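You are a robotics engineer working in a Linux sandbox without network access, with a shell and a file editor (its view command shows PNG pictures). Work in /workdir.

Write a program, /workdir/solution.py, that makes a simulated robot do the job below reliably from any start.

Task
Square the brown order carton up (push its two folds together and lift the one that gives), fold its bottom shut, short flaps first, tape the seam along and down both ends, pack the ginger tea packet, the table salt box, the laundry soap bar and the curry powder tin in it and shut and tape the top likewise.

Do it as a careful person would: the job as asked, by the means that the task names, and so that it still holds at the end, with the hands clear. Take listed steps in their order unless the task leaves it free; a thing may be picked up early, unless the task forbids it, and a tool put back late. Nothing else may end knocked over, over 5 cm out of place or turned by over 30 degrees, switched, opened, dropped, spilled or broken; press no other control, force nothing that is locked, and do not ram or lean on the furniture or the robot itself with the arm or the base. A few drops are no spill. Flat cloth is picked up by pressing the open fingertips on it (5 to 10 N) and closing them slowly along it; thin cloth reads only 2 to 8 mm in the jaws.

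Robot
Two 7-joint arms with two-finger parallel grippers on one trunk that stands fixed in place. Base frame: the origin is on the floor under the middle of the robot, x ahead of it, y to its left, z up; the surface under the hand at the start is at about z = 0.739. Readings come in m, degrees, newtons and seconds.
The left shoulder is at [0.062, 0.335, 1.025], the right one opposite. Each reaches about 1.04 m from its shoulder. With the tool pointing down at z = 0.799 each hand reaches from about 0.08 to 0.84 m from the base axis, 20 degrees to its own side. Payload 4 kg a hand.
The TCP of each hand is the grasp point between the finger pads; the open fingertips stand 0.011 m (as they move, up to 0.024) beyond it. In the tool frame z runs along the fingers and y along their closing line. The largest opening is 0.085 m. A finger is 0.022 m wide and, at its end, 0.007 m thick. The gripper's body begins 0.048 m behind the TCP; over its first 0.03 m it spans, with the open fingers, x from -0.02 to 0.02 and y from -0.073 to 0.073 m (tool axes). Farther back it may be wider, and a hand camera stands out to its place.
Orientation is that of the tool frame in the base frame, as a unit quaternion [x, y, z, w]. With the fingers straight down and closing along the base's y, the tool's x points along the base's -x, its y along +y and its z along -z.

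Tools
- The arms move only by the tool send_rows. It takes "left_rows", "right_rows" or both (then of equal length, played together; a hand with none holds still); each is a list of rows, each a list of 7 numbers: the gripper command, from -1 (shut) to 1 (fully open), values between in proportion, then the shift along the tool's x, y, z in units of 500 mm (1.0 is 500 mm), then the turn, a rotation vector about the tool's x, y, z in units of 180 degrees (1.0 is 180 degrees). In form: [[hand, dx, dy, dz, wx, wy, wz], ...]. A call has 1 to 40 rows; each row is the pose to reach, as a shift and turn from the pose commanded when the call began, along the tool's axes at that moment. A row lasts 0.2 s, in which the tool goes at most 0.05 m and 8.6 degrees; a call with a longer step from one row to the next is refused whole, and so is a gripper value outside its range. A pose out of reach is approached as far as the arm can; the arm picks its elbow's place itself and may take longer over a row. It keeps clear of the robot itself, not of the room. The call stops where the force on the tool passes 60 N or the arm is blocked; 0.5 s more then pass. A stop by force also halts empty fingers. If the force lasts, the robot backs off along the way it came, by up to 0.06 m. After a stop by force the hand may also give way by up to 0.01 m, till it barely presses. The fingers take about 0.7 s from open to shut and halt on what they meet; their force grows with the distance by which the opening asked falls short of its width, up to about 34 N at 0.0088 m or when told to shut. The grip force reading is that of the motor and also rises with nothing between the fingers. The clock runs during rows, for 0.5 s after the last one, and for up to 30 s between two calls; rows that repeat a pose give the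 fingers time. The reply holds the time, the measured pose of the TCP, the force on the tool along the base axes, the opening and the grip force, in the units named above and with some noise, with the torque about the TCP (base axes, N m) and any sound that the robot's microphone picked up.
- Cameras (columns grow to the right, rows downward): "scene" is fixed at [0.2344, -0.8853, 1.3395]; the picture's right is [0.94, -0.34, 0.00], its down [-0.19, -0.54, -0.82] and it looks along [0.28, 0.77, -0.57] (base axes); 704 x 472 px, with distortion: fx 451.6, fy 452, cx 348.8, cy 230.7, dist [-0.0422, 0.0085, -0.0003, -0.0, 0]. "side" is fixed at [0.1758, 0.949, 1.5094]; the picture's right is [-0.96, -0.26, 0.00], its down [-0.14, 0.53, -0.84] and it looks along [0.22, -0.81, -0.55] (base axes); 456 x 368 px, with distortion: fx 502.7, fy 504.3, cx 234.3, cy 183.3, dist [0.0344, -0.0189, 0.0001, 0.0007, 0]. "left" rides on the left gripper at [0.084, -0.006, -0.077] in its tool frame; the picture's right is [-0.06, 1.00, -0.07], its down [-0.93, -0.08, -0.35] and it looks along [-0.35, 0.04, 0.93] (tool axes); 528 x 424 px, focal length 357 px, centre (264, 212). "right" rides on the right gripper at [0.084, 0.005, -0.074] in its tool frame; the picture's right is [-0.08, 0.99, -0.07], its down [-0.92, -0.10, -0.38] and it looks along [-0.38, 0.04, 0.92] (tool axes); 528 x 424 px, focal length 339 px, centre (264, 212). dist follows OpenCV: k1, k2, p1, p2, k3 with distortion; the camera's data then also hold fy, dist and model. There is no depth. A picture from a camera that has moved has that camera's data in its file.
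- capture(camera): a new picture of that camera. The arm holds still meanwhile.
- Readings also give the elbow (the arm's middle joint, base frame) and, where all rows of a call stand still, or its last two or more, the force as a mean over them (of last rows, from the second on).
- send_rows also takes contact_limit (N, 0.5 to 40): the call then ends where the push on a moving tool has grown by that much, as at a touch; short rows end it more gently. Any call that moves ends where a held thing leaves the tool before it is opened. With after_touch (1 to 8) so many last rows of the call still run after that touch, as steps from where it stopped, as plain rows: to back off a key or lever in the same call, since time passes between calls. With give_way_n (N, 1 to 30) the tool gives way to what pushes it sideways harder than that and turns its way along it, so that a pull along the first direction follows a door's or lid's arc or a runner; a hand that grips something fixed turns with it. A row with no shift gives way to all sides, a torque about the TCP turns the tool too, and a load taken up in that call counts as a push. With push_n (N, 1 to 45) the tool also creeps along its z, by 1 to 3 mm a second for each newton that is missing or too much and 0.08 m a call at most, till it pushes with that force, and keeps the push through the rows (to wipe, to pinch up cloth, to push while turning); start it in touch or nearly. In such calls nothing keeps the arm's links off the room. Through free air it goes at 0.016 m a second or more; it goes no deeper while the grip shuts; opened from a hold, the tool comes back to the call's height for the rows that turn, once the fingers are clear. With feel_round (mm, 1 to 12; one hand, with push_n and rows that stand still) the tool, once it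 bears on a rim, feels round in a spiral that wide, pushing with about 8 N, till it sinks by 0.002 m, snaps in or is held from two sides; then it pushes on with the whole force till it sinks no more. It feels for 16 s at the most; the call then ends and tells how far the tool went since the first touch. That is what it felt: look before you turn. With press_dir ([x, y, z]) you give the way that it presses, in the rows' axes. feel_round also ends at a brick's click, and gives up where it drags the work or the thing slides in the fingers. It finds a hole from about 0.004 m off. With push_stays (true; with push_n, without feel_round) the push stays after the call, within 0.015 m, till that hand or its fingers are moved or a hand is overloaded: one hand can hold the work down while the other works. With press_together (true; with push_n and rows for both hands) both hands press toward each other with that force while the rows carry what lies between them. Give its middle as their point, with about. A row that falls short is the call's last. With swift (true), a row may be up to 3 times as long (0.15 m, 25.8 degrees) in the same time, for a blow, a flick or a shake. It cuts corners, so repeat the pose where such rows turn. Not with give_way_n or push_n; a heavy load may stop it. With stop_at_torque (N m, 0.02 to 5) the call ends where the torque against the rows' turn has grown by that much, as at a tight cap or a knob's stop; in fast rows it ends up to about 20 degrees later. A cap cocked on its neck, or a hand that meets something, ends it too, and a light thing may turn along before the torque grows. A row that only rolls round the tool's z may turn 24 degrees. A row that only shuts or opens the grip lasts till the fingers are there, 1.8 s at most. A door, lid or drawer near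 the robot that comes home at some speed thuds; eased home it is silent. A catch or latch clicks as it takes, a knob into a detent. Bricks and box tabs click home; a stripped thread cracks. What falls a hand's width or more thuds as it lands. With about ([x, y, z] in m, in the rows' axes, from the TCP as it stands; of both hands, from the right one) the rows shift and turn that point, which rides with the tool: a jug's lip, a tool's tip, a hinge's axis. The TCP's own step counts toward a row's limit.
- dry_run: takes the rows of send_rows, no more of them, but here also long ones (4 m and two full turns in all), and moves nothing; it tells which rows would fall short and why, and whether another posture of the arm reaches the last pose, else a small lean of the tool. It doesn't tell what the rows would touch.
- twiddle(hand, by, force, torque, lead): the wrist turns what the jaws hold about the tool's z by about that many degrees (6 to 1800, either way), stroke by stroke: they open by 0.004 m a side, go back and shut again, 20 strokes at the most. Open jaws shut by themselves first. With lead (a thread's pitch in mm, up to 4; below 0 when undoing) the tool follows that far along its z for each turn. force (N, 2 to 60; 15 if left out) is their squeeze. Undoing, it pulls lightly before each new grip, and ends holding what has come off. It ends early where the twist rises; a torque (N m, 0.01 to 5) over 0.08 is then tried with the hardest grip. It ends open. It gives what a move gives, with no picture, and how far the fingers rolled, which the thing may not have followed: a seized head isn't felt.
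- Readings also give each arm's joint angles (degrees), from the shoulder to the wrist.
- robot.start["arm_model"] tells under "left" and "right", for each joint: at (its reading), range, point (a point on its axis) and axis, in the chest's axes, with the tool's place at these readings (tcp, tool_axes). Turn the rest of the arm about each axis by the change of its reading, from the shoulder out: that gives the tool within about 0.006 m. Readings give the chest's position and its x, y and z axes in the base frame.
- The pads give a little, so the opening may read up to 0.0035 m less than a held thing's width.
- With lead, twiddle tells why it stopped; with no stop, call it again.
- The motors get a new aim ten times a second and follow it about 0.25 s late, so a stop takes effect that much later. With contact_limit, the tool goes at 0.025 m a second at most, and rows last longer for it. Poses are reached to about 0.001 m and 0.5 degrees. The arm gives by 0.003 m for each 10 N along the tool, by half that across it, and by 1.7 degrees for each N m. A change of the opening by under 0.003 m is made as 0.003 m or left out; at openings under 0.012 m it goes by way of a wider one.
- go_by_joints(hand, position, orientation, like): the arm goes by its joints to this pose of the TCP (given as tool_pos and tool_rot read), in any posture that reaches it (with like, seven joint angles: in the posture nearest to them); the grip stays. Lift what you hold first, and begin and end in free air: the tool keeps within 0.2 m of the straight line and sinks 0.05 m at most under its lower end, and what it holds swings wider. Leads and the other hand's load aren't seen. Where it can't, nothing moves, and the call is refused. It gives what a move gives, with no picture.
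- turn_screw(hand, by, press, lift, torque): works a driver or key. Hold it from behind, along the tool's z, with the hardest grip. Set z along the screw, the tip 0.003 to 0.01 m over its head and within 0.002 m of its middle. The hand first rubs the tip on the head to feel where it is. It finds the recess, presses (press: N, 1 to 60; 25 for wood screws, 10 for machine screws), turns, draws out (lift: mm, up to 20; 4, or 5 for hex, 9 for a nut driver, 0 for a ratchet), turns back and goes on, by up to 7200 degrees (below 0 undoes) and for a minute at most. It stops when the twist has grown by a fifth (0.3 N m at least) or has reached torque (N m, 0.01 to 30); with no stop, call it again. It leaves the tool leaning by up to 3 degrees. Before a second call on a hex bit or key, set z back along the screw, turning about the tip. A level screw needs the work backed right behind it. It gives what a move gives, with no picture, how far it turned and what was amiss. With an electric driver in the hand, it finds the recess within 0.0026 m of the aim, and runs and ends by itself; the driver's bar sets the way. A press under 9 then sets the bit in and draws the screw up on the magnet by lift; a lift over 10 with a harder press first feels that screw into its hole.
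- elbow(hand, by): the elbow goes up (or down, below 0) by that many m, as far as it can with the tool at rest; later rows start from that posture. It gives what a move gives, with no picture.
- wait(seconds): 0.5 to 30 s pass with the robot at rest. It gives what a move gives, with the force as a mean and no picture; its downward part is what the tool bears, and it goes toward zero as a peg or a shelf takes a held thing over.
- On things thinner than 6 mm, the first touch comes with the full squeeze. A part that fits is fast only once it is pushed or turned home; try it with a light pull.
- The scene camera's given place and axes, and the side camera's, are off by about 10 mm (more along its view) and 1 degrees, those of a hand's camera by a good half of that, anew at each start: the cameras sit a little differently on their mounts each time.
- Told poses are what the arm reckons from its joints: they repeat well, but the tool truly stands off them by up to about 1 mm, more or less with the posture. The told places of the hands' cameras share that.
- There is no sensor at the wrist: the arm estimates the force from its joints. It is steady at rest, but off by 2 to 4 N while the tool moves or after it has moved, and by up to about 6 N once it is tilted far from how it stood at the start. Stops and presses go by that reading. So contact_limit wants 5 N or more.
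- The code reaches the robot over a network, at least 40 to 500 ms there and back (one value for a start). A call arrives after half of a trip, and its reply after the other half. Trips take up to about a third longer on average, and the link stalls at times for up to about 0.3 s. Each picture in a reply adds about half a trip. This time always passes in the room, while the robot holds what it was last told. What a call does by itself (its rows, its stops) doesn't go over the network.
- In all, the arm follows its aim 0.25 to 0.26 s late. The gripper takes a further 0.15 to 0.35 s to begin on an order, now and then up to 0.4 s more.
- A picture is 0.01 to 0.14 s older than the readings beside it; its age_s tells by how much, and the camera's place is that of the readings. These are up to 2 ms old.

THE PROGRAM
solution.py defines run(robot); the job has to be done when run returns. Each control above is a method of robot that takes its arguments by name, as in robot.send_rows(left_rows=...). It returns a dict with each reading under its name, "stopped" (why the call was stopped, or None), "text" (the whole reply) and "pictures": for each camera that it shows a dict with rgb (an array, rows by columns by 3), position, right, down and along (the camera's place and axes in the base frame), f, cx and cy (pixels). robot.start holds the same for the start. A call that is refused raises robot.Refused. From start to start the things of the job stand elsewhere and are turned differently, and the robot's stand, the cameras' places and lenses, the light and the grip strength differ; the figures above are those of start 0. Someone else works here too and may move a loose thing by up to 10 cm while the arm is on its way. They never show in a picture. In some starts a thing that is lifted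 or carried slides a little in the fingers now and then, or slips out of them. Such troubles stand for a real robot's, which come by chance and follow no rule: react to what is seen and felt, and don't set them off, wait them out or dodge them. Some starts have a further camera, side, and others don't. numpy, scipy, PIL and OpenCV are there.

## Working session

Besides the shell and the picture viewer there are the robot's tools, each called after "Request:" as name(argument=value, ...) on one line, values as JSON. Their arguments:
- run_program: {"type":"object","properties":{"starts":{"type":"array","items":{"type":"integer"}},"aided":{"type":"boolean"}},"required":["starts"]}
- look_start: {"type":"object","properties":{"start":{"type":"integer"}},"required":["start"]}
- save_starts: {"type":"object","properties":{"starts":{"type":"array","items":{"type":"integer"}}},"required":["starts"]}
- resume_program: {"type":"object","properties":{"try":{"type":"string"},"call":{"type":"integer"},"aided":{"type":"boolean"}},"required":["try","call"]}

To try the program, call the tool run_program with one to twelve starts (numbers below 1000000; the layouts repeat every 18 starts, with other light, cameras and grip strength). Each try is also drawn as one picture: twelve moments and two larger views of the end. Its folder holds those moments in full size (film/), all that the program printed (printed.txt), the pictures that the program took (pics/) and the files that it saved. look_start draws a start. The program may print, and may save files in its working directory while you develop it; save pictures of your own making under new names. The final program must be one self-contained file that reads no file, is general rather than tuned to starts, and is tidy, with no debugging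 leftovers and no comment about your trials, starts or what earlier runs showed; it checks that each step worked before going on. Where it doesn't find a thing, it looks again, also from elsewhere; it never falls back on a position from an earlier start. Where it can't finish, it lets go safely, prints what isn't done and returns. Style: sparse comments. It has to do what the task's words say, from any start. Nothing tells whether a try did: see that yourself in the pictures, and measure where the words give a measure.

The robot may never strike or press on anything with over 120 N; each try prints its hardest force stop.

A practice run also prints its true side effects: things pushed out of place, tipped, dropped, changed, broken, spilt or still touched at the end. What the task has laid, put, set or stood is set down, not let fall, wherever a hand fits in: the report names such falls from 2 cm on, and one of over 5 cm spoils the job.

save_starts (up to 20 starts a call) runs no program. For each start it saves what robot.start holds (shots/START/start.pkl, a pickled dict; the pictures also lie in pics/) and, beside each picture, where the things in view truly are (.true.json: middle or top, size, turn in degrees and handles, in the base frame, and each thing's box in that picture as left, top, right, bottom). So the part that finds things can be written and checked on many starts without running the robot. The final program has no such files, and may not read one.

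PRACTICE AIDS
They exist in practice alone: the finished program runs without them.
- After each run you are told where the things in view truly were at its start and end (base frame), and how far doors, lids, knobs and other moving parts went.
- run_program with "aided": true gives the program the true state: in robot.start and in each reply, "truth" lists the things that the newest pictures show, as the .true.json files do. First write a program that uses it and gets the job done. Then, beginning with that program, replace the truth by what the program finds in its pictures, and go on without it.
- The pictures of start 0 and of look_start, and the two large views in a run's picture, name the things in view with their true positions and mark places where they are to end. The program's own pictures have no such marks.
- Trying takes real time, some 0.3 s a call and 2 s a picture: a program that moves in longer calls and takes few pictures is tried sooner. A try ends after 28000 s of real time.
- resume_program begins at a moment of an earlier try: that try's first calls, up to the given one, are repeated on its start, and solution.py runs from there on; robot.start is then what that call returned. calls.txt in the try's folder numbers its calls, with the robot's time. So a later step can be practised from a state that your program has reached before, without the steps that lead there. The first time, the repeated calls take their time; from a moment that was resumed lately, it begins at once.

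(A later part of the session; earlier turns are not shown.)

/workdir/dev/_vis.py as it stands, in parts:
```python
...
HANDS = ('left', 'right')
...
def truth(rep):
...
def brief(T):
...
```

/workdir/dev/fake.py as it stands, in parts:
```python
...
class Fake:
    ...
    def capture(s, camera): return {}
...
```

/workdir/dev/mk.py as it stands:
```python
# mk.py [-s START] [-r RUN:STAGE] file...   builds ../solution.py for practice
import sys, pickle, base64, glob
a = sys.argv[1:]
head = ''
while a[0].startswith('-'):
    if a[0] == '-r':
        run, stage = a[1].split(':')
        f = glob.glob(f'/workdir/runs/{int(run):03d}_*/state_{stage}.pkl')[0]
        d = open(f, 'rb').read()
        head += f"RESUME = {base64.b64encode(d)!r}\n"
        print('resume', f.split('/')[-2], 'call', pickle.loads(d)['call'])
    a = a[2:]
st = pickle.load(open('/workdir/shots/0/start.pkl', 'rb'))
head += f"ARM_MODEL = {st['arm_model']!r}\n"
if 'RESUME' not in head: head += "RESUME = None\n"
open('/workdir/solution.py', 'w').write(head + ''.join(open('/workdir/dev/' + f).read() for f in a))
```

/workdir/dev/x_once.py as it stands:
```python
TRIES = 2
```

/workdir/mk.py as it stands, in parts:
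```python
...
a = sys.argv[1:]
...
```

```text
truly, at the end (base frame, m): brown order carton middle [0.426, 0.02, 0.801], turned 24.0 degrees; ginger tea packet middle [0.492, -0.035, 0.774], turned 114.0 degrees; brown order carton inside top [0.457, -0.05, 0.757], turned 24.0 degrees; table salt box middle [0.493, -0.035, 0.812], turned 114.0 degrees; laundry soap bar middle [0.422, -0.065, 0.773], turned -65.0 degrees; curry powder tin middle [0.421, -0.067, 0.811], turned 128.0 degrees; brown order carton back top flap middle [0.473, -0.085, 0.852], turned to 90.2 degrees (shut 90.0, open 0.0); brown order carton front top flap middle [0.441, -0.015, 0.852], turned to 90.3 degrees (shut 90.0, open 0.0); brown order carton right top flap middle [0.52, -0.021, 0.848], turned to 90.0 degrees (shut 90.0, open 0.0); brown order carton left top flap middle [0.395, -0.079, 0.848], turned to 90.0 degrees (shut 90.0, open 0.0); brown order carton back wall middle [0.489, -0.12, 0.801], turned to 89.9 degrees (shut 90.0, open 0.0); brown order carton right wall middle [0.554, -0.006, 0.801], turned to 90.1 degrees (shut 90.0, open 0.0); brown order carton left wall middle [0.36, -0.094, 0.801], turned to 90.1 degrees (shut 90.0, open 0.0); brown order carton right bottom flap middle [0.52, -0.021, 0.754], turned to 89.7 degrees (shut 90.0, open 0.0); brown order carton front bottom flap middle [0.441, -0.015, 0.751], turned to 90.0 degrees (shut 90.0, open 0.0); brown order carton back bottom flap middle [0.473, -0.085, 0.751], turned to 90.0 degrees (shut 90.0, open 0.0)
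truly, parts that move: brown order carton back wall turns from 90 (shut) to 0 (open) degrees: 178 at the start, 45.9 to 178 on the way, 89.9 at the end; brown order carton back bottom flap turns from 90 (shut) to 0 (open) degrees: 0 at the start, 0 to 90.3 on the way, 90 at the end; brown order carton right wall turns from 90 (shut) to 0 (open) degrees: 2 at the start, 2 to 134.1 on the way, 90.1 at the end; brown order carton right bottom flap turns from 90 (shut) to 0 (open) degrees: -0 at the start, -0 to 93.7 on the way, 89.7 at the end; brown order carton back top flap turns from 90 (shut) to 0 (open) degrees: 0 at the start, -79.8 to 90.3 on the way, 90.2 at the end; brown order carton right top flap turns from 90 (shut) to 0 (open) degrees: -0 at the start, -1.8 to 95.5 on the way, 90 at the end; brown order carton front bottom flap turns from 90 (shut) to 0 (open) degrees: 0 at the start, 0 to 90.6 on the way, 90 at the end; brown order carton left wall turns from 90 (shut) to 0 (open) degrees: 2 at the start, 2 to 134.1 on the way, 90.1 at the end
Setback: the fingers missed the curry powder tin
The carton is packed and sealed.

start 3009: the program ran to its end; ended at 1216 s after 465 calls; force stops 0; side effects: none; picture: runs/068_start3009/film.png
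truly, at the start (base frame, m): brown order carton middle [0.518, -0.25, 0.736], turned -60.0 degrees; ginger tea packet middle [0.63, -0.049, 0.752], turned -38.0 degrees; brown order carton inside top [0.48, -0.272, 0.813], turned -60.0 degrees; table salt box middle [0.438, -0.014, 0.754], turned 134.0 degrees; laundry soap bar middle [0.71, 0.183, 0.751], turned -52.0 degrees; curry powder tin middle [0.564, 0.078, 0.755], turned -47.0 degrees; brown order carton back bottom flap middle [0.517, -0.424, 0.745], turned to 0.0 degrees (shut 90.0, open 0.0); brown order carton back wall middle [0.594, -0.379, 0.745], turned to 178.0 degrees (shut 90.0, open 0.0); brown order carton front bottom flap middle [0.442, -0.295, 0.736], turned to 0.0 degrees (shut 90.0, open 0.0); brown order carton right bottom flap middle [0.536, -0.448, 0.739], turned to -0.0 degrees (shut 90.0, open 0.0); brown order carton left bottom flap middle [0.43, -0.267, 0.742], turned to 0.0 degrees (shut 90.0, open 0.0); brown order carton left wall middle [0.503, -0.224, 0.742], turned to 2.0 degrees (shut 90.0, open 0.0); brown order carton back top flap middle [0.671, -0.335, 0.745], turned to 0.0 degrees (shut 90.0, open 0.0); brown order carton front top flap middle [0.595, -0.205, 0.736], turned to 0.0 degrees (shut 90.0, open 0.0); brown order carton left top flap middle [0.577, -0.181, 0.742], turned to 0.0 degrees (shut 90.0, open 0.0); red tape gun middle [0.648, -0.617, 0.763], turned 16.0 degrees
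truly, at the end (base frame, m): brown order carton middle [0.48, -0.071, 0.787], turned 13.0 degrees; ginger tea packet middle [0.463, -0.156, 0.759], turned -76.0 degrees; brown order carton inside top [0.498, -0.146, 0.742], turned 13.0 degrees; table salt box middle [0.462, -0.156, 0.797], turned 103.0 degrees; laundry soap bar middle [0.536, -0.138, 0.758], turned -77.0 degrees; curry powder tin middle [0.537, -0.138, 0.796], turned -123.0 degrees; brown order carton front top flap middle [0.489, -0.109, 0.837], turned to 90.3 degrees (shut 90.0, open 0.0); brown order carton back top flap middle [0.51, -0.183, 0.837], turned to 90.3 degrees (shut 90.0, open 0.0); brown order carton left top flap middle [0.433, -0.161, 0.833], turned to 90.0 degrees (shut 90.0, open 0.0); brown order carton right top flap middle [0.567, -0.13, 0.833], turned to 90.0 degrees (shut 90.0, open 0.0); brown order carton back wall middle [0.519, -0.22, 0.787], turned to 91.4 degrees (shut 90.0, open 0.0); brown order carton left wall middle [0.396, -0.171, 0.787], turned to 88.6 degrees (shut 90.0, open 0.0); brown order carton right wall middle [0.603, -0.121, 0.787], turned to 88.6 degrees (shut 90.0, open 0.0); brown order carton front bottom flap middle [0.489, -0.109, 0.736], turned to 90.0 degrees (shut 90.0, open 0.0); brown order carton left bottom flap middle [0.433, -0.161, 0.74], turned to 89.7 degrees (shut 90.0, open 0.0); brown order carton back bottom flap middle [0.51, -0.183, 0.736], turned to 90.0 degrees (shut 90.0, open 0.0)
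truly, parts that move: brown order carton back bottom flap turns from 90 (shut) to 0 (open) degrees: 0 at the start, 0 to 90.3 on the way, 90 at the end; brown order carton back wall turns from 90 (shut) to 0 (open) degrees: 178 at the start, 47.8 to 178 on the way, 91.4 at the end; brown order carton front bottom flap turns from 90 (shut) to 0 (open) degrees: 0 at the start, 0 to 90.5 on the way, 90 at the end; brown order carton right bottom flap turns from 90 (shut) to 0 (open) degrees: -0 at the start, -0.2 to 94.3 on the way, 89.7 at the end; brown order carton left bottom flap turns from 90 (shut) to 0 (open) degrees: 0 at the start, -0.3 to 93.7 on the way, 89.7 at the end; brown order carton left wall turns from 90 (shut) to 0 (open) degrees: 2 at the start, 2 to 132.2 on the way, 88.6 at the end; brown order carton back top flap turns from 90 (shut) to 0 (open) degrees: 0 at the start, -78.9 to 90.3 on the way, 90.3 at the end; brown order carton front top flap turns from 90 (shut) to 0 (open) degrees: 0 at the start, -79.6 to 90.5 on the way, 90.3 at the end
The carton is packed and sealed.

start 3010: the program ran to its end; ended at 1366 s after 540 calls; force stops 0; side effects: none; picture: runs/068_start3010/film.png
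truly, at the start (base frame, m): brown order carton middle [0.524, -0.236, 0.738], turned -125.0 degrees; ginger tea packet middle [0.403, -0.032, 0.754], turned 13.0 degrees; brown order carton inside top [0.488, -0.21, 0.814], turned -125.0 degrees; table salt box middle [0.563, 0.045, 0.756], turned 36.0 degrees; laundry soap bar middle [0.346, -0.173, 0.753], turned -132.0 degrees; curry powder tin middle [0.617, -0.013, 0.757], turned 144.0 degrees; brown order carton back top flap middle [0.511, -0.409, 0.747], turned to 0.0 degrees (shut 90.0, open 0.0); brown order carton right top flap middle [0.49, -0.432, 0.74], turned to -0.0 degrees (shut 90.0, open 0.0); brown order carton back wall middle [0.438, -0.358, 0.747], turned to 178.0 degrees (shut 90.0, open 0.0); brown order carton right wall middle [0.421, -0.383, 0.74], turned to 2.0 degrees (shut 90.0, open 0.0); brown order carton right bottom flap middle [0.351, -0.334, 0.74], turned to -0.0 degrees (shut 90.0, open 0.0); brown order carton back bottom flap middle [0.365, -0.307, 0.747], turned to 0.0 degrees (shut 90.0, open 0.0); brown order carton front top flap middle [0.597, -0.287, 0.738], turned to 0.0 degrees (shut 90.0, open 0.0); brown order carton left top flap middle [0.611, -0.26, 0.744], turned to 0.0 degrees (shut 90.0, open 0.0); red tape gun middle [0.506, -0.734, 0.765], turned -28.0 degrees; carton leaflet middle [0.793, -0.333, 0.869], turned -96.0 degrees
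truly, at the end (base frame, m): brown order carton middle [0.477, -0.059, 0.788], turned 13.0 degrees; ginger tea packet middle [0.459, -0.141, 0.761], turned -77.0 degrees; brown order carton inside top [0.494, -0.134, 0.744], turned 13.0 degrees; table salt box middle [0.457, -0.143, 0.799], turned -77.0 degrees; laundry soap bar middle [0.533, -0.127, 0.76], turned 103.0 degrees; curry powder tin middle [0.533, -0.125, 0.798], turned 93.0 degrees; brown order carton back top flap middle [0.505, -0.171, 0.839], turned to 90.3 degrees (shut 90.0, open 0.0); brown order carton left top flap middle [0.429, -0.148, 0.835], turned to 90.0 degrees (shut 90.0, open 0.0); brown order carton front top flap middle [0.486, -0.096, 0.839], turned to 90.3 degrees (shut 90.0, open 0.0); brown order carton right top flap middle [0.563, -0.119, 0.835], turned to 90.0 degrees (shut 90.0, open 0.0); brown order carton back wall middle [0.514, -0.208, 0.788], turned to 91.1 degrees (shut 90.0, open 0.0); brown order carton left wall middle [0.391, -0.158, 0.788], turned to 88.9 degrees (shut 90.0, open 0.0); brown order carton right wall middle [0.6, -0.11, 0.788], turned to 88.9 degrees (shut 90.0, open 0.0); brown order carton left bottom flap middle [0.429, -0.148, 0.741], turned to 89.7 degrees (shut 90.0, open 0.0); brown order carton back bottom flap middle [0.506, -0.171, 0.738], turned to 90.0 degrees (shut 90.0, open 0.0); brown order carton front bottom flap middle [0.486, -0.096, 0.738], turned to 90.0 degrees (shut 90.0, open 0.0)
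truly, parts that move: brown order carton back top flap turns from 90 (shut) to 0 (open) degrees: 0 at the start, -79.9 to 90.3 on the way, 90.3 at the end; brown order carton right top flap turns from 90 (shut) to 0 (open) degrees: -0 at the start, -1.8 to 94.9 on the way, 90 at the end; brown order carton back wall turns from 90 (shut) to 0 (open) degrees: 178 at the start, 46.4 to 178 on the way, 91.1 at the end; brown order carton right wall turns from 90 (shut) to 0 (open) degrees: 2 at the start, 2 to 133.6 on the way, 88.9 at the end; brown order carton right bottom flap turns from 90 (shut) to 0 (open) degrees: -0 at the start, -0.3 to 94.4 on the way, 89.7 at the end; brown order carton back bottom flap turns from 90 (shut) to 0 (open) degrees: 0 at the start, 0 to 90.3 on the way, 90 at the end; brown order carton front top flap turns from 90 (shut) to 0 (open) degrees: 0 at the start, -79.2 to 90.6 on the way, 90.3 at the end; brown order carton left top flap turns from 90 (shut) to 0 (open) degrees: 0 at the start, -2.1 to 95.3 on the way, 90 at the end
Setback: the fingers missed the curry powder tin
Setback: the right hand lost what it held
The carton is packed and sealed.

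start 3011: the program ran to its end; ended at 1323 s after 509 calls; force stops 0; side effects: none; picture: runs/068_start3011/film.png
truly, at the start (base frame, m): brown order carton middle [0.375, -0.137, 0.732], turned -92.0 degrees; ginger tea packet middle [0.41, 0.251, 0.748], turned 75.0 degrees; brown order carton inside top [0.331, -0.136, 0.809], turned -92.0 degrees; table salt box middle [0.355, 0.041, 0.75], turned 12.0 degrees; laundry soap bar middle [0.481, 0.03, 0.747], turned 22.0 degrees; curry powder tin middle [0.458, 0.099, 0.751], turned 11.0 degrees; brown order carton back top flap middle [0.459, -0.29, 0.741], turned to 0.0 degrees (shut 90.0, open 0.0); brown order carton front top flap middle [0.464, -0.141, 0.732], turned to 0.0 degrees (shut 90.0, open 0.0); brown order carton left top flap middle [0.461, -0.11, 0.739], turned to 0.0 degrees (shut 90.0, open 0.0); brown order carton right top flap middle [0.454, -0.32, 0.735], turned to -0.0 degrees (shut 90.0, open 0.0); brown order carton back wall middle [0.37, -0.287, 0.741], turned to 178.0 degrees (shut 90.0, open 0.0); carton leaflet middle [0.715, -0.126, 0.863], turned -99.0 degrees; brown order carton left wall middle [0.376, -0.107, 0.739], turned to 2.0 degrees (shut 90.0, open 0.0); brown order carton right wall middle [0.369, -0.318, 0.735], turned to 2.0 degrees (shut 90.0, open 0.0); brown order carton back bottom flap middle [0.281, -0.284, 0.741], turned to 0.0 degrees (shut 90.0, open 0.0); brown order carton front bottom flap middle [0.287, -0.134, 0.732], turned to 0.0 degrees (shut 90.0, open 0.0)
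truly, at the end (base frame, m): brown order carton middle [0.402, -0.042, 0.783], turned 29.0 degrees; ginger tea packet middle [0.407, -0.128, 0.755], turned 119.0 degrees; brown order carton inside top [0.44, -0.109, 0.738], turned 29.0 degrees; table salt box middle [0.407, -0.127, 0.793], turned -61.0 degrees; laundry soap bar middle [0.473, -0.091, 0.754], turned -61.0 degrees; curry powder tin middle [0.474, -0.088, 0.792], turned -60.0 degrees; brown order carton left top flap middle [0.38, -0.143, 0.83], turned to 90.0 degrees (shut 90.0, open 0.0); brown order carton back top flap middle [0.459, -0.143, 0.833], turned to 90.1 degrees (shut 90.0, open 0.0); brown order carton right top flap middle [0.5, -0.076, 0.83], turned to 90.0 degrees (shut 90.0, open 0.0); brown order carton front top flap middle [0.421, -0.076, 0.833], turned to 90.3 degrees (shut 90.0, open 0.0); brown order carton left wall middle [0.347, -0.162, 0.783], turned to 89.8 degrees (shut 90.0, open 0.0); brown order carton back wall middle [0.478, -0.176, 0.783], turned to 90.2 degrees (shut 90.0, open 0.0); brown order carton right wall middle [0.533, -0.057, 0.783], turned to 89.8 degrees (shut 90.0, open 0.0); brown order carton left bottom flap middle [0.38, -0.143, 0.736], turned to 89.7 degrees (shut 90.0, open 0.0); brown order carton back bottom flap middle [0.459, -0.143, 0.732], turned to 90.0 degrees (shut 90.0, open 0.0); brown order carton front bottom flap middle [0.421, -0.076, 0.732], turned to 90.0 degrees (shut 90.0, open 0.0)
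truly, parts that move: brown order carton back top flap turns from 90 (shut) to 0 (open) degrees: 0 at the start, -79.8 to 90.3 on the way, 90.1 at the end; brown order carton front top flap turns from 90 (shut) to 0 (open) degrees: 0 at the start, -79.2 to 90.6 on the way, 90.3 at the end; brown order carton left top flap turns from 90 (shut) to 0 (open) degrees: 0 at the start, -1.4 to 94.9 on the way, 90 at the end; brown order carton right top flap turns from 90 (shut) to 0 (open) degrees: -0 at the start, -1.8 to 94.9 on the way, 90 at the end; brown order carton back wall turns from 90 (shut) to 0 (open) degrees: 178 at the start, 47.2 to 178 on the way, 90.2 at the end; brown order carton left wall turns from 90 (shut) to 0 (open) degrees: 2 at the start, 2 to 132.8 on the way, 89.8 at the end; brown order carton right wall turns from 90 (shut) to 0 (open) degrees: 2 at the start, 2 to 132.8 on the way, 89.8 at the end; brown order carton back bottom flap turns from 90 (shut) to 0 (open) degrees: 0 at the start, 0 to 90.3 on the way, 90 at the end
Setback: the table salt box has moved
Setback: stopped in row 6 (left hand): the force on the tool changed by as much as was asked; the commanded pose now lies on the row's line, as far along as the tool got
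The carton is packed and sealed.

start 3012: the program ran to its end; ended at 1225 s after 420 calls; force stops 0; side effects: none; picture: runs/068_start3012/film.png
truly, at the start (base frame, m): brown order carton middle [0.42, -0.046, 0.745], turned -95.0 degrees; ginger tea packet middle [0.264, 0.173, 0.761], turned 92.0 degrees; brown order carton inside top [0.375, -0.042, 0.822], turned -95.0 degrees; table salt box middle [0.597, 0.105, 0.763], turned -129.0 degrees; laundry soap bar middle [0.379, 0.14, 0.76], turned -148.0 degrees; curry powder tin middle [0.613, 0.211, 0.764], turned 2.0 degrees; brown order carton back top flap middle [0.495, -0.203, 0.754], turned to 0.0 degrees (shut 90.0, open 0.0); brown order carton back wall middle [0.407, -0.196, 0.754], turned to 178.0 degrees (shut 90.0, open 0.0); brown order carton front top flap middle [0.508, -0.054, 0.745], turned to 0.0 degrees (shut 90.0, open 0.0); brown order carton back bottom flap middle [0.318, -0.188, 0.754], turned to 0.0 degrees (shut 90.0, open 0.0); brown order carton left top flap middle [0.507, -0.024, 0.751], turned to 0.0 degrees (shut 90.0, open 0.0); brown order carton left wall middle [0.422, -0.016, 0.751], turned to 2.0 degrees (shut 90.0, open 0.0); brown order carton front bottom flap middle [0.331, -0.039, 0.745], turned to 0.0 degrees (shut 90.0, open 0.0); brown order carton left bottom flap middle [0.338, -0.009, 0.751], turned to 0.0 degrees (shut 90.0, open 0.0); carton leaflet middle [0.779, -0.025, 0.876], turned -87.0 degrees; red tape gun middle [0.477, -0.49, 0.772], turned -15.0 degrees
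truly, at the end (base frame, m): brown order carton middle [0.476, -0.056, 0.795], turned 12.0 degrees; ginger tea packet middle [0.458, -0.141, 0.768], turned 103.0 degrees; brown order carton inside top [0.492, -0.131, 0.751], turned 12.0 degrees; table salt box middle [0.455, -0.141, 0.806], turned 102.0 degrees; laundry soap bar middle [0.531, -0.125, 0.767], turned 102.0 degrees; curry powder tin middle [0.531, -0.122, 0.805], turned 4.0 degrees; brown order carton front top flap middle [0.484, -0.093, 0.846], turned to 90.3 degrees (shut 90.0, open 0.0); brown order carton back top flap middle [0.504, -0.168, 0.846], turned to 90.2 degrees (shut 90.0, open 0.0); brown order carton left top flap middle [0.427, -0.145, 0.842], turned to 90.0 degrees (shut 90.0, open 0.0); brown order carton right top flap middle [0.561, -0.117, 0.842], turned to 90.0 degrees (shut 90.0, open 0.0); brown order carton back wall middle [0.512, -0.205, 0.795], turned to 91.2 degrees (shut 90.0, open 0.0); brown order carton left wall middle [0.39, -0.154, 0.795], turned to 88.8 degrees (shut 90.0, open 0.0); brown order carton right wall middle [0.598, -0.108, 0.795], turned to 88.8 degrees (shut 90.0, open 0.0); brown order carton front bottom flap middle [0.484, -0.093, 0.745], turned to 90.0 degrees (shut 90.0, open 0.0); red tape gun middle [0.482, -0.493, 0.772], turned -15.0 degrees; brown order carton left bottom flap middle [0.427, -0.145, 0.749], turned to 89.7 degrees (shut 90.0, open 0.0)
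truly, parts that move: brown order carton back top flap turns from 90 (shut) to 0 (open) degrees: 0 at the start, -80.5 to 90.3 on the way, 90.2 at the end; brown order carton back wall turns from 90 (shut) to 0 (open) degrees: 178 at the start, 47.1 to 178 on the way, 91.2 at the end; brown order carton front top flap turns from 90 (shut) to 0 (open) degrees: 0 at the start, -78.4 to 90.6 on the way, 90.3 at the end; brown order carton back bottom flap turns from 90 (shut) to 0 (open) degrees: 0 at the start, 0 to 90.3 on the way, 90 at the end; brown order carton left top flap turns from 90 (shut) to 0 (open) degrees: 0 at the start, -3.6 to 101 on the way, 90 at the end; brown order carton left wall turns from 90 (shut) to 0 (open) degrees: 2 at the start, 2 to 132.9 on the way, 88.8 at the end; brown order carton front bottom flap turns from 90 (shut) to 0 (open) degrees: 0 at the start, 0 to 90.5 on the way, 90 at the end; brown order carton left bottom flap turns from 90 (shut) to 0 (open) degrees: 0 at the start, -0.2 to 93.3 on the way, 89.7 at the end
The carton is packed and sealed.

start 3013: the program ran to its end; ended at 889 s after 293 calls; force stops 0; side effects: none; picture: runs/068_start3013/film.png
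truly, at the start (base frame, m): brown order carton middle [0.705, -0.191, 0.746], turned -84.0 degrees; ginger tea packet middle [0.674, 0.065, 0.762], turned -55.0 degrees; brown order carton inside top [0.66, -0.195, 0.823], turned -84.0 degrees; table salt box middle [0.537, -0.019, 0.764], turned 150.0 degrees; laundry soap bar middle [0.547, 0.211, 0.761], turned 70.0 degrees; curry powder tin middle [0.438, -0.111, 0.765], turned 37.0 degrees; brown order carton back bottom flap middle [0.631, -0.349, 0.755], turned to 0.0 degrees (shut 90.0, open 0.0); brown order carton front bottom flap middle [0.616, -0.2, 0.746], turned to 0.0 degrees (shut 90.0, open 0.0); brown order carton right bottom flap middle [0.638, -0.378, 0.749], turned to -0.0 degrees (shut 90.0, open 0.0); brown order carton left bottom flap middle [0.617, -0.169, 0.753], turned to 0.0 degrees (shut 90.0, open 0.0); brown order carton back wall middle [0.719, -0.34, 0.755], turned to 178.0 degrees (shut 90.0, open 0.0); brown order carton right wall middle [0.722, -0.37, 0.749], turned to 2.0 degrees (shut 90.0, open 0.0); brown order carton left wall middle [0.702, -0.161, 0.753], turned to 2.0 degrees (shut 90.0, open 0.0)
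truly, at the end (base frame, m): brown order carton middle [0.483, -0.055, 0.746], turned -84.0 degrees; ginger tea packet middle [0.75, 0.11, 0.762], turned -45.0 degrees; brown order carton inside top [0.439, -0.06, 0.823], turned -84.0 degrees; table salt box middle [0.419, 0.221, 0.764], turned -180.0 degrees; laundry soap bar middle [0.547, 0.211, 0.761], turned 70.0 degrees; curry powder tin middle [0.609, 0.35, 0.765], turned 37.0 degrees
truly, parts that move: brown order carton back bottom flap turns from 90 (shut) to 0 (open) degrees: 0 at the start, 0 to 0.4 on the way, 0.4 at the end; brown order carton front bottom flap turns from 90 (shut) to 0 (open) degrees: 0 at the start, 0 to 0.6 on the way, 0.3 at the end; brown order carton right bottom flap turns from 90 (shut) to 0 (open) degrees: -0 at the start, -0.2 to -0 on the way, -0.2 at the end; brown order carton left bottom flap turns from 90 (shut) to 0 (open) degrees: 0 at the start, 0 to 0 on the way, 0 at the end; brown order carton back wall turns from 90 (shut) to 0 (open) degrees: 178 at the start, 46.8 to 178 on the way, 127 at the end; brown order carton right wall turns from 90 (shut) to 0 (open) degrees: 2 at the start, 2 to 133.2 on the way, 53 at the end; brown order carton left wall turns from 90 (shut) to 0 (open) degrees: 2 at the start, 2 to 133.2 on the way, 53 at the end; brown order carton left top flap turns from 90 (shut) to 0 (open) degrees: 0 at the start, 0 to 0.9 on the way, 0.8 at the end
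Could not turn it bottom up (trying again did not help). Not done: turn it bottom up, line it up, shut and tape the bottom, put the tape gun aside, turn it upright, line it up again, spread the top flaps, pack the goods, shut and tape the top, put the tape gun back.

start 3014: the program ran to its end; ended at 1152 s after 445 calls; force stops 0; side effects: none; picture: runs/068_start3014/film.png
truly, at the start (base frame, m): brown order carton middle [0.471, -0.194, 0.747], turned -66.0 degrees; ginger tea packet middle [0.487, 0.012, 0.763], turned 109.0 degrees; brown order carton inside top [0.43, -0.213, 0.824], turned -66.0 degrees; table salt box middle [0.426, 0.14, 0.765], turned -106.0 degrees; laundry soap bar middle [0.63, 0.007, 0.762], turned 17.0 degrees; curry powder tin middle [0.548, 0.213, 0.766], turned 111.0 degrees; brown order carton back bottom flap middle [0.451, -0.367, 0.756], turned to 0.0 degrees (shut 90.0, open 0.0); brown order carton back wall middle [0.532, -0.331, 0.756], turned to 178.0 degrees (shut 90.0, open 0.0); brown order carton front bottom flap middle [0.39, -0.231, 0.747], turned to 0.0 degrees (shut 90.0, open 0.0); brown order carton right bottom flap middle [0.467, -0.393, 0.75], turned to -0.0 degrees (shut 90.0, open 0.0); brown order carton left bottom flap middle [0.381, -0.202, 0.754], turned to 0.0 degrees (shut 90.0, open 0.0); brown order carton right wall middle [0.545, -0.359, 0.75], turned to 2.0 degrees (shut 90.0, open 0.0); brown order carton left wall middle [0.458, -0.167, 0.754], turned to 2.0 degrees (shut 90.0, open 0.0); brown order carton back top flap middle [0.613, -0.294, 0.756], turned to 0.0 degrees (shut 90.0, open 0.0); brown order carton front top flap middle [0.552, -0.158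, 0.747], turned to 0.0 degrees (shut 90.0, open 0.0); brown order carton left top flap middle [0.536, -0.132, 0.754], turned to 0.0 degrees (shut 90.0, open 0.0)
truly, at the end (base frame, m): brown order carton middle [0.479, -0.061, 0.798], turned 15.0 degrees; ginger tea packet middle [0.462, -0.147, 0.811], turned 105.0 degrees; brown order carton inside top [0.499, -0.135, 0.753], turned 15.0 degrees; table salt box middle [0.463, -0.145, 0.773], turned -75.0 degrees; laundry soap bar middle [0.537, -0.126, 0.77], turned -75.0 degrees; curry powder tin middle [0.537, -0.126, 0.808], turned 115.0 degrees; brown order carton back top flap middle [0.51, -0.172, 0.848], turned to 90.1 degrees (shut 90.0, open 0.0); brown order carton front top flap middle [0.489, -0.098, 0.848], turned to 90.3 degrees (shut 90.0, open 0.0); brown order carton left top flap middle [0.433, -0.152, 0.845], turned to 90.0 degrees (shut 90.0, open 0.0); brown order carton right top flap middle [0.566, -0.118, 0.845], turned to 90.0 degrees (shut 90.0, open 0.0); brown order carton back wall middle [0.52, -0.209, 0.798], turned to 90.7 degrees (shut 90.0, open 0.0); brown order carton left wall middle [0.396, -0.163, 0.798], turned to 89.3 degrees (shut 90.0, open 0.0); brown order carton right wall middle [0.603, -0.108, 0.798], turned to 89.3 degrees (shut 90.0, open 0.0); brown order carton back bottom flap middle [0.51, -0.172, 0.747], turned to 90.0 degrees (shut 90.0, open 0.0); brown order carton front bottom flap middle [0.489, -0.098, 0.747], turned to 90.0 degrees (shut 90.0, open 0.0); brown order carton left bottom flap middle [0.433, -0.152, 0.751], turned to 89.7 degrees (shut 90.0, open 0.0)
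truly, parts that move: brown order carton back bottom flap turns from 90 (shut) to 0 (open) degrees: 0 at the start, 0 to 90.3 on the way, 90 at the end; brown order carton back wall turns from 90 (shut) to 0 (open) degrees: 178 at the start, 47.4 to 178 on the way, 90.7 at the end; brown order carton front bottom flap turns from 90 (shut) to 0 (open) degrees: 0 at the start, 0 to 90.6 on the way, 90 at the end; brown order carton right bottom flap turns from 90 (shut) to 0 (open) degrees: -0 at the start, -0.1 to 95.5 on the way, 89.7 at the end; brown order carton left bottom flap turns from 90 (shut) to 0 (open) degrees: 0 at the start, -0.5 to 94.3 on the way, 89.7 at the end; brown order carton right wall turns from 90 (shut) to 0 (open) degrees: 2 at the start, 2 to 132.6 on the way, 89.3 at the end; brown order carton left wall turns from 90 (shut) to 0 (open) degrees: 2 at the start, 2 to 132.6 on the way, 89.3 at the end; brown order carton back top flap turns from 90 (shut) to 0 (open) degrees: 0 at the start, -80.4 to 90.3 on the way, 90.1 at the end
Setback: the right hand lost what it held
The carton is packed and sealed.

start 3015: the program ran to its end; ended at 1212 s after 458 calls; force stops 0; side effects: none; picture: runs/068_start3015/film.png
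truly, at the start (base frame, m): brown order carton middle [0.498, -0.246, 0.74], turned -104.0 degrees; ginger tea packet middle [0.623, -0.049, 0.756], turned -38.0 degrees; brown order carton inside top [0.455, -0.235, 0.816], turned -104.0 degrees; table salt box middle [0.452, 0.037, 0.758], turned -21.0 degrees; laundry soap bar middle [0.382, -0.066, 0.755], turned 120.0 degrees; curry powder tin middle [0.626, 0.094, 0.759], turned 11.0 degrees; brown order carton back wall middle [0.463, -0.392, 0.749], turned to 178.0 degrees (shut 90.0, open 0.0); brown order carton back top flap middle [0.549, -0.413, 0.749], turned to 0.0 degrees (shut 90.0, open 0.0); brown order carton right wall middle [0.455, -0.421, 0.742], turned to 2.0 degrees (shut 90.0, open 0.0); brown order carton right top flap middle [0.538, -0.441, 0.742], turned to -0.0 degrees (shut 90.0, open 0.0); brown order carton back bottom flap middle [0.376, -0.371, 0.749], turned to 0.0 degrees (shut 90.0, open 0.0); brown order carton right bottom flap middle [0.373, -0.401, 0.742], turned to -0.0 degrees (shut 90.0, open 0.0); brown order carton front top flap middle [0.585, -0.267, 0.74], turned to 0.0 degrees (shut 90.0, open 0.0); carton leaflet middle [0.773, -0.388, 0.87], turned -115.0 degrees; brown order carton left wall middle [0.506, -0.217, 0.746], turned to 2.0 degrees (shut 90.0, open 0.0); brown order carton left top flap middle [0.588, -0.237, 0.746], turned to 0.0 degrees (shut 90.0, open 0.0)
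truly, at the end (base frame, m): brown order carton middle [0.461, -0.035, 0.79], turned 19.0 degrees; ginger tea packet middle [0.451, -0.123, 0.803], turned -70.0 degrees; brown order carton inside top [0.486, -0.107, 0.746], turned 19.0 degrees; table salt box middle [0.454, -0.125, 0.765], turned -71.0 degrees; laundry soap bar middle [0.523, -0.099, 0.762], turned 109.0 degrees; curry powder tin middle [0.524, -0.095, 0.8], turned 0.0 degrees; brown order carton front top flap middle [0.474, -0.071, 0.841], turned to 90.3 degrees (shut 90.0, open 0.0); brown order carton back top flap middle [0.499, -0.144, 0.841], turned to 90.3 degrees (shut 90.0, open 0.0); brown order carton left top flap middle [0.422, -0.13, 0.837], turned to 90.0 degrees (shut 90.0, open 0.0); brown order carton right top flap middle [0.551, -0.085, 0.837], turned to 90.0 degrees (shut 90.0, open 0.0); brown order carton back wall middle [0.512, -0.18, 0.79], turned to 90.0 degrees (shut 90.0, open 0.0); brown order carton left wall middle [0.386, -0.143, 0.79], turned to 90.0 degrees (shut 90.0, open 0.0); brown order carton right wall middle [0.587, -0.072, 0.79], turned to 90.0 degrees (shut 90.0, open 0.0); brown order carton front bottom flap middle [0.474, -0.071, 0.74], turned to 90.0 degrees (shut 90.0, open 0.0); brown order carton left bottom flap middle [0.422, -0.13, 0.743], turned to 89.7 degrees (shut 90.0, open 0.0); brown order carton back bottom flap middle [0.499, -0.144, 0.74], turned to 90.0 degrees (shut 90.0, open 0.0)
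truly, parts that move: brown order carton back wall turns from 90 (shut) to 0 (open) degrees: 178 at the start, 46.9 to 178 on the way, 90 at the end; brown order carton back top flap turns from 90 (shut) to 0 (open) degrees: 0 at the start, -80.3 to 90.3 on the way, 90.3 at the end; brown order carton right wall turns from 90 (shut) to 0 (open) degrees: 2 at the start, 2 to 133.1 on the way, 90 at the end; brown order carton right top flap turns from 90 (shut) to 0 (open) degrees: -0 at the start, -1.5 to 95.7 on the way, 90 at the end; brown order carton back bottom flap turns from 90 (shut) to 0 (open) degrees: 0 at the start, 0 to 90.3 on the way, 90 at the end; brown order carton right bottom flap turns from 90 (shut) to 0 (open) degrees: -0 at the start, -0.5 to 94.1 on the way, 89.7 at the end; brown order carton front top flap turns from 90 (shut) to 0 (open) degrees: 0 at the start, -77.7 to 90.7 on the way, 90.3 at the end; brown order carton left wall turns from 90 (shut) to 0 (open) degrees: 2 at the start, 2 to 133.1 on the way, 90 at the end
Setback: the fingers missed the curry powder tin
The carton is packed and sealed.
```

```bash
cd /workdir; ls runs/068_start3013 runs/068_start3013/pics | head -20 | tr '\n' ' '; sed -n 125,130p runs/068_start3013/calls.txt | cut -c1-200
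```

```text
runs/068_start3013: calls.txt film film.png pics printed.txt solution.py  runs/068_start3013/pics: 000_left.json 000_left.png 000_right.json 000_right.png 000_scene.json 000_scene.png 000_side.json 000_side.png 005_left.json 005_left.png 006_right.json 125 308.1 s send_rows
126 308.4 s capture
127 308.9 s capture
128 316.1 s send_rows
129 322.4 s send_rows
130 328.5 s go_by_joints
```

View /workdir/runs/068_start3013/film.png

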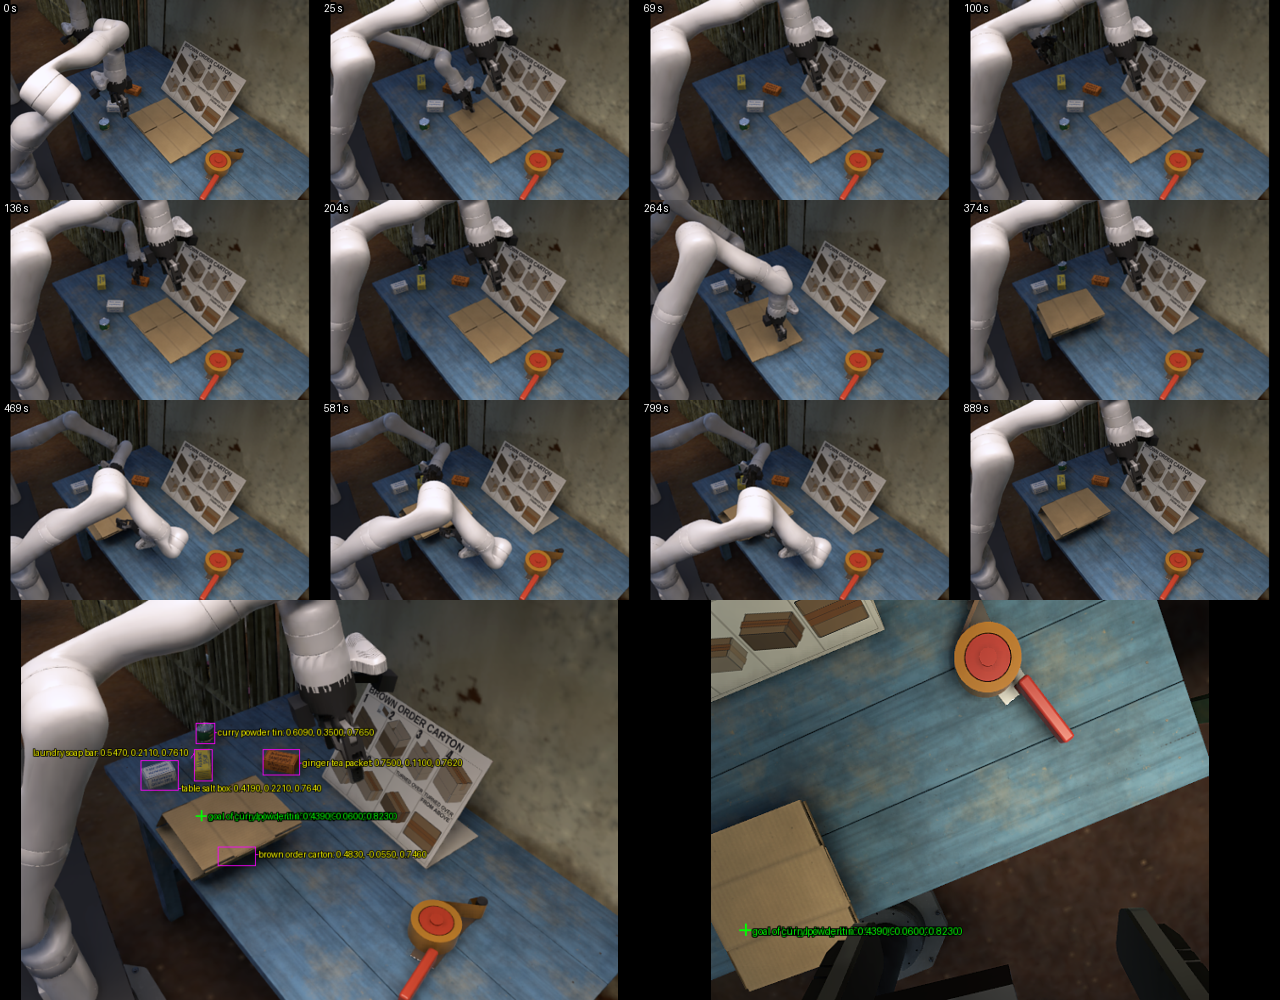

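```bash
cd /workdir && ./mk.py -l 4 dev/x_once.py; awk '{print $1,$2,$4}' runs/068_start3013/calls.txt | sed -n 100,175p | sed 's/send_rows/s/; s/capture/C/' | tr '\n' ';'
```

```text
100 244.7 s;101 245.0 C;102 245.6 C;103 249.9 s;104 250.9 s;105 258.0 s;106 258.3 C;107 258.9 C;108 261.4 s;109 263.7 s;110 264.9 s;111 267.1 s;112 269.7 s;113 270.9 s;114 271.9 s;115 273.0 s;116 275.2 s;117 278.0 s;118 279.4 s;119 283.4 s;120 286.0 s;121 291.2 s;122 294.0 s;123 302.1 s;124 307.0 s;125 308.1 s;126 308.4 C;127 308.9 C;128 316.1 s;129 322.4 s;130 328.5 go_by_joints;131 329.7 s;132 331.3 s;133 334.1 s;134 341.1 s;135 344.1 s;136 345.5 s;137 353.2 s;138 361.6 s;139 361.9 C;140 362.4 C;141 364.8 s;142 366.5 s;143 366.8 C;144 367.4 C;145 374.2 s;146 377.1 s;147 377.4 C;148 380.1 s;149 386.4 s;150 387.4 s;151 387.7 C;152 388.3 C;153 395.2 s;154 401.3 s;155 402.9 s;156 405.7 s;157 412.3 s;158 415.1 s;159 416.5 s;160 425.3 s;161 433.6 s;162 433.9 C;163 434.5 C;164 436.9 s;165 439.3 s;166 440.5 s;167 440.8 C;168 441.3 C;169 450.1 s;170 451.1 s;171 457.0 s;172 458.7 s;173 461.5 s;174 468.9 s;175 472.6 s;
```

Request:
run_program(starts=[3013], aided=true)

```text
start 3013: the program ran to its end; ended at 378 s after 150 calls; force stops 0; side effects: none; picture: runs/069_start3013/film.png
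truly, at the start (base frame, m): brown order carton middle [0.705, -0.191, 0.746], turned -84.0 degrees; ginger tea packet middle [0.674, 0.065, 0.762], turned -55.0 degrees; brown order carton inside top [0.66, -0.195, 0.823], turned -84.0 degrees; table salt box middle [0.537, -0.019, 0.764], turned 150.0 degrees; laundry soap bar middle [0.547, 0.211, 0.761], turned 70.0 degrees; curry powder tin middle [0.438, -0.111, 0.765], turned 37.0 degrees; brown order carton back bottom flap middle [0.631, -0.349, 0.755], turned to 0.0 degrees (shut 90.0, open 0.0); brown order carton front bottom flap middle [0.616, -0.2, 0.746], turned to 0.0 degrees (shut 90.0, open 0.0); brown order carton right bottom flap middle [0.638, -0.378, 0.749], turned to -0.0 degrees (shut 90.0, open 0.0); brown order carton left bottom flap middle [0.617, -0.169, 0.753], turned to 0.0 degrees (shut 90.0, open 0.0); brown order carton back wall middle [0.719, -0.34, 0.755], turned to 178.0 degrees (shut 90.0, open 0.0); brown order carton right wall middle [0.722, -0.37, 0.749], turned to 2.0 degrees (shut 90.0, open 0.0); brown order carton left wall middle [0.702, -0.161, 0.753], turned to 2.0 degrees (shut 90.0, open 0.0)
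truly, at the end (base frame, m): brown order carton middle [0.423, -0.14, 0.871], turned -90.0 degrees; ginger tea packet middle [0.75, 0.11, 0.762], turned -45.0 degrees; brown order carton inside top [0.5, -0.14, 0.915], turned -90.0 degrees; table salt box middle [0.42, 0.221, 0.764], turned 180.0 degrees; laundry soap bar middle [0.547, 0.211, 0.761], turned 70.0 degrees; curry powder tin middle [0.609, 0.35, 0.765], turned 37.0 degrees; brown order carton right bottom flap middle [0.5, -0.247, 0.956], turned to -0.0 degrees (shut 90.0, open 0.0); brown order carton left bottom flap middle [0.5, -0.033, 0.956], turned to -0.0 degrees (shut 90.0, open 0.0); brown order carton front bottom flap middle [0.423, -0.14, 0.96], turned to 0.0 degrees (shut 90.0, open 0.0); brown order carton back bottom flap middle [0.577, -0.14, 0.96], turned to -0.0 degrees (shut 90.0, open 0.0); brown order carton right wall middle [0.501, -0.247, 0.871], turned to 89.6 degrees (shut 90.0, open 0.0); brown order carton left wall middle [0.5, -0.033, 0.871], turned to 89.6 degrees (shut 90.0, open 0.0); brown order carton back wall middle [0.577, -0.14, 0.871], turned to 90.4 degrees (shut 90.0, open 0.0); brown order carton left top flap middle [0.5, -0.033, 0.786], turned to -0.0 degrees (shut 90.0, open 0.0); brown order carton right top flap middle [0.501, -0.247, 0.786], turned to -0.0 degrees (shut 90.0, open 0.0); brown order carton front top flap middle [0.423, -0.14, 0.782], turned to 0.0 degrees (shut 90.0, open 0.0)
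truly, parts that move: brown order carton back bottom flap turns from 90 (shut) to 0 (open) degrees: 0 at the start, 0 to 0 on the way, -0 at the end; brown order carton front bottom flap turns from 90 (shut) to 0 (open) degrees: 0 at the start, 0 to 0 on the way, 0 at the end; brown order carton right bottom flap turns from 90 (shut) to 0 (open) degrees: -0 at the start, -0 to -0 on the way, -0 at the end; brown order carton left bottom flap turns from 90 (shut) to 0 (open) degrees: 0 at the start, 0 to 0 on the way, -0 at the end; brown order carton back wall turns from 90 (shut) to 0 (open) degrees: 178 at the start, 47.1 to 178 on the way, 90.4 at the end; brown order carton right wall turns from 90 (shut) to 0 (open) degrees: 2 at the start, 2 to 132.9 on the way, 89.6 at the end; brown order carton left wall turns from 90 (shut) to 0 (open) degrees: 2 at the start, 2 to 132.9 on the way, 89.6 at the end; brown order carton left top flap turns from 90 (shut) to 0 (open) degrees: 0 at the start, 0 to 0 on the way, -0 at the end
reached 5 end setbacks 0
```

```bash
cd /workdir && sed -n '/===== 3 /,$p' runs/069_start3013/log.txt | cut -c1-230 | head -60
```

```text
===== 3 square the carton up call 112 cpu 16
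   best square motion [(2, (0, 1))] 
113 259s square:travel   |r F[0 1 2] gap85 g0 q[-10  32  -9 100  -6  49   6]  
114 266s square:travel   |l F[-2  0 -1] gap0 g32 q[  35   38   12   88  -16   53 -107]  
   confirm 116 brown orde f87/0
117 269s feel:bot.move(raised(step, doubt), pace   |l F[ 1 -1  0] gap0 g32  
118 272s feel:require(bot.attempt(raised(step, -   |l F[-1  1  0] gap0 g32 d[ 0  1 10] q[  34   47    9   92  -19   40 -103] stopped in row 8 (left hand): the force on the tool changed by as much as was asked; the commanded pose n
119 273s feel:bot.move(raised(step, rise + 0.005   |l F[ 0  1 -2] gap0 g32  
   felt 0.5 table 0.7443 true [0.744, 0.786]
120 275s feel:bot.move(raised(step, doubt), pace   |r F[1 2 2] gap85 g0  
121 278s feel:require(bot.attempt(raised(step, -   |r F[1 2 2] gap85 g0 d[ 0  0 10] q[ -9  44  -9 104  -6  34   8] stopped in row 9 (right hand): the force on the tool changed by as much as was asked; the commanded pose now lies o
122 279s feel:bot.move(raised(step, rise + 0.005   |r F[0 0 0] gap85 g0  
   felt -0.0 table 0.7438 true [0.744, 0.786]
   best square motion [(2, (0, 1))] 
123 280s square:bot.move(ready, pace=0.015)   |l F[ 0 -2 -2] gap0 g33 |r F[-1  0 -1] gap85 g0  
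124 282s square:bot.move(touch, pace=0.003, hold=1   |l F[-1  7  0] gap0 g34 d[1 5 0] |r F[ 2 -6 -2] gap85 g0 d[ 0 -4 -1]  
125 285s square:bot.move(push, pace=0.01, hold=2)   |l F[-1 12  2] gap0 g34 d[2 9 0] |r F[  0 -15   3] gap86 g1 d[  1 -11   1]  
126 286s square:bot.move(push, pace=0.01, hold=2)   |l F[-2 17  3] gap0 g34 d[ 2 13  0] |r F[ -1 -20   4] gap86 g1 d[  3 -14   1]  
127 288s square:bot.move(push, pace=0.01, hold=2)   |l F[-1 18  3] gap0 g34 d[ 2 13 -1] |r F[ -1 -17   6] gap86 g1 d[  2 -10   3]  
128 292s square:bot.move(lift, pace=0.01)   |l F[ 2  6 -2] gap0 g34 d[ 2  4 -2] |r F[ 0  1 14] gap86 g1 d[2 1 9]  
129 294s square:bot.move(leave)   |l F[-1  0 -1] gap0 g32 |r F[3 1 6] gap86 g4 d[2 0 4]  
130 296s square:bot.move(crease, pace=0.012, hold=   |l F[-1  0 -1] gap0 g32 q[-11  33 -20 100 -33  49 -74] |r F[ 1 -1  3] gap85 g0 d[  1 -26  22] q[ 16  33  -6  93  -1  53 -20] stopped in row 5 (right hand): the held thing left t
131 301s square:bot.move(crease, pace=0.012, hold=   |l F[ 0  0 -1] gap0 g32 |r F[-2  3  6] gap85 g1 d[0 2 1]  
132 304s square:bot.move(ease)   |l F[ 1  1 -1] gap0 g32 |r F[ 1  1 -2] gap85 g0  
133 312s achieve:travel   |l F[ 0  1 -1] gap85 g0 q[-24  36 -70  80  -2  63  95]  
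134 317s achieve:travel   |r F[0 0 1] gap85 g0 q[-47  28 -42  74 -19  90 144]  
   find 136 s83 s86 s75 s68 f80 f50 f39 f26 brown orde err [0.4 6.6 0.4] dy-0.3 corner 80.6 folds [0. 0. 0. 0.] | rw:83 [0.514, -0.149, 0.746] y-89.0 t0 moved [-0. -4.] 0
===== 4 turn it bottom up call 136 cpu 19
   best tumble motion [(3, (0, 0))] 
137 325s tumble:travel   |r F[ 0 -1  1] gap85 g0 q[-49  61 -14 108 -66  74  57]  
138 331s tumble:travel   |l F[ 1 -1  1] gap85 g0 q[ -30   70  -56  121 -121   22   66]  
139 333s tumble:bot.move(near)   |l F[ 0 -2  0] gap85 g0 |r F[ 1 -1  0] gap85 g0  
140 336s tumble:bot.move(close, pace=0.005, hold=2   |l F[-2  6  3] gap86 g0 d[1 4 0] |r F[ 0 -9  1] gap86 g1 d[ 0 -4  0]  
141 342s tumble:why = bot.attempt(carry, pace=0.01   |l F[-1  6  0] gap86 g1 d[1 3 0] |r F[  1 -10   2] gap85 g0 d[ 1 -5 -1]  
142 345s tumble:bot.move(release, pace=0.005)   |l F[ 0 -1  0] gap85 g0 |r F[1 1 2] gap85 g0  
143 346s tumble:bot.move(leave)   |l F[ 1 -2 -2] gap85 g0 |r F[0 0 0] gap85 g0  
144 353s achieve:travel   |l F[ 0 -1  0] gap85 g0 q[   2   87 -161   79  -96 -118  176]  
145 366s achieve:travel go_by_joints  |l F[ 0 -1 -1] gap85 g0 q[ 10  17  -4  68 -40  88 114]  
146 368s achieve:travel   |l F[ 1  0 -1] gap85 g0 q[ 11  17  -2  77 -41  82 121]  
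147 376s achieve:travel   |r F[-1  0 -1] gap85 g0 q[-50  30 -54  67 -15  96 136]  
   find 149 s83 s56 f88 f9 brown orde err [ 1.1 -0.8 -0.8] dy0.3 corner 89.7 folds [1. 1. 0. 0.] | rw:90 [0.423, -0.14, 0.871] y-90.0 t90 moved [ 1. -1.] 0
===== 5 end call 149 cpu 20
150 shot rw:90 [0.423, -0.14, 0.871] y-90.0 t90
```

```bash
cd /workdir && cat > dev/x_probe.py <<'E'

def run(robot):
    s = robot.start
    print('q', [np.round(s[h + '_joint angles']).astype(int) for h in HANDS], [np.round(s[h + '_tool_pos'], 3) for h in HANDS], s.get('stopped'))
    print(brief(truth(robot.capture(camera='scene'))))
E
./mk.py dev/x_probe.py; python3 - <<'E'
import cv2,glob,numpy as np
fs=sorted(glob.glob('/workdir/runs/068_start3013/pics/*.png')); print([f.split('/')[-1][:5] for f in fs if 120<int(f.split('/')[-1][:3])<175])
sel=[f for f in fs if 123<int(f.split('/')[-1][:3])<160][:8]
ims=[cv2.putText(cv2.resize(cv2.imread(f),(300,240)),f.split('/')[-1][:5],(5,20),0,0.7,(255,255,255),2) for f in sel]; ims+=[ims[0]*0]*(-len(ims)%4)
cv2.imwrite('/workdir/v/a.png',np.vstack([np.hstack(ims[i:i+4]) for i in range(0,len(ims),4)]))
E
```

```text
['127_l', '128_r', '133_l', '134_r', '156_l', '157_r', '172_l', '173_r']
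```

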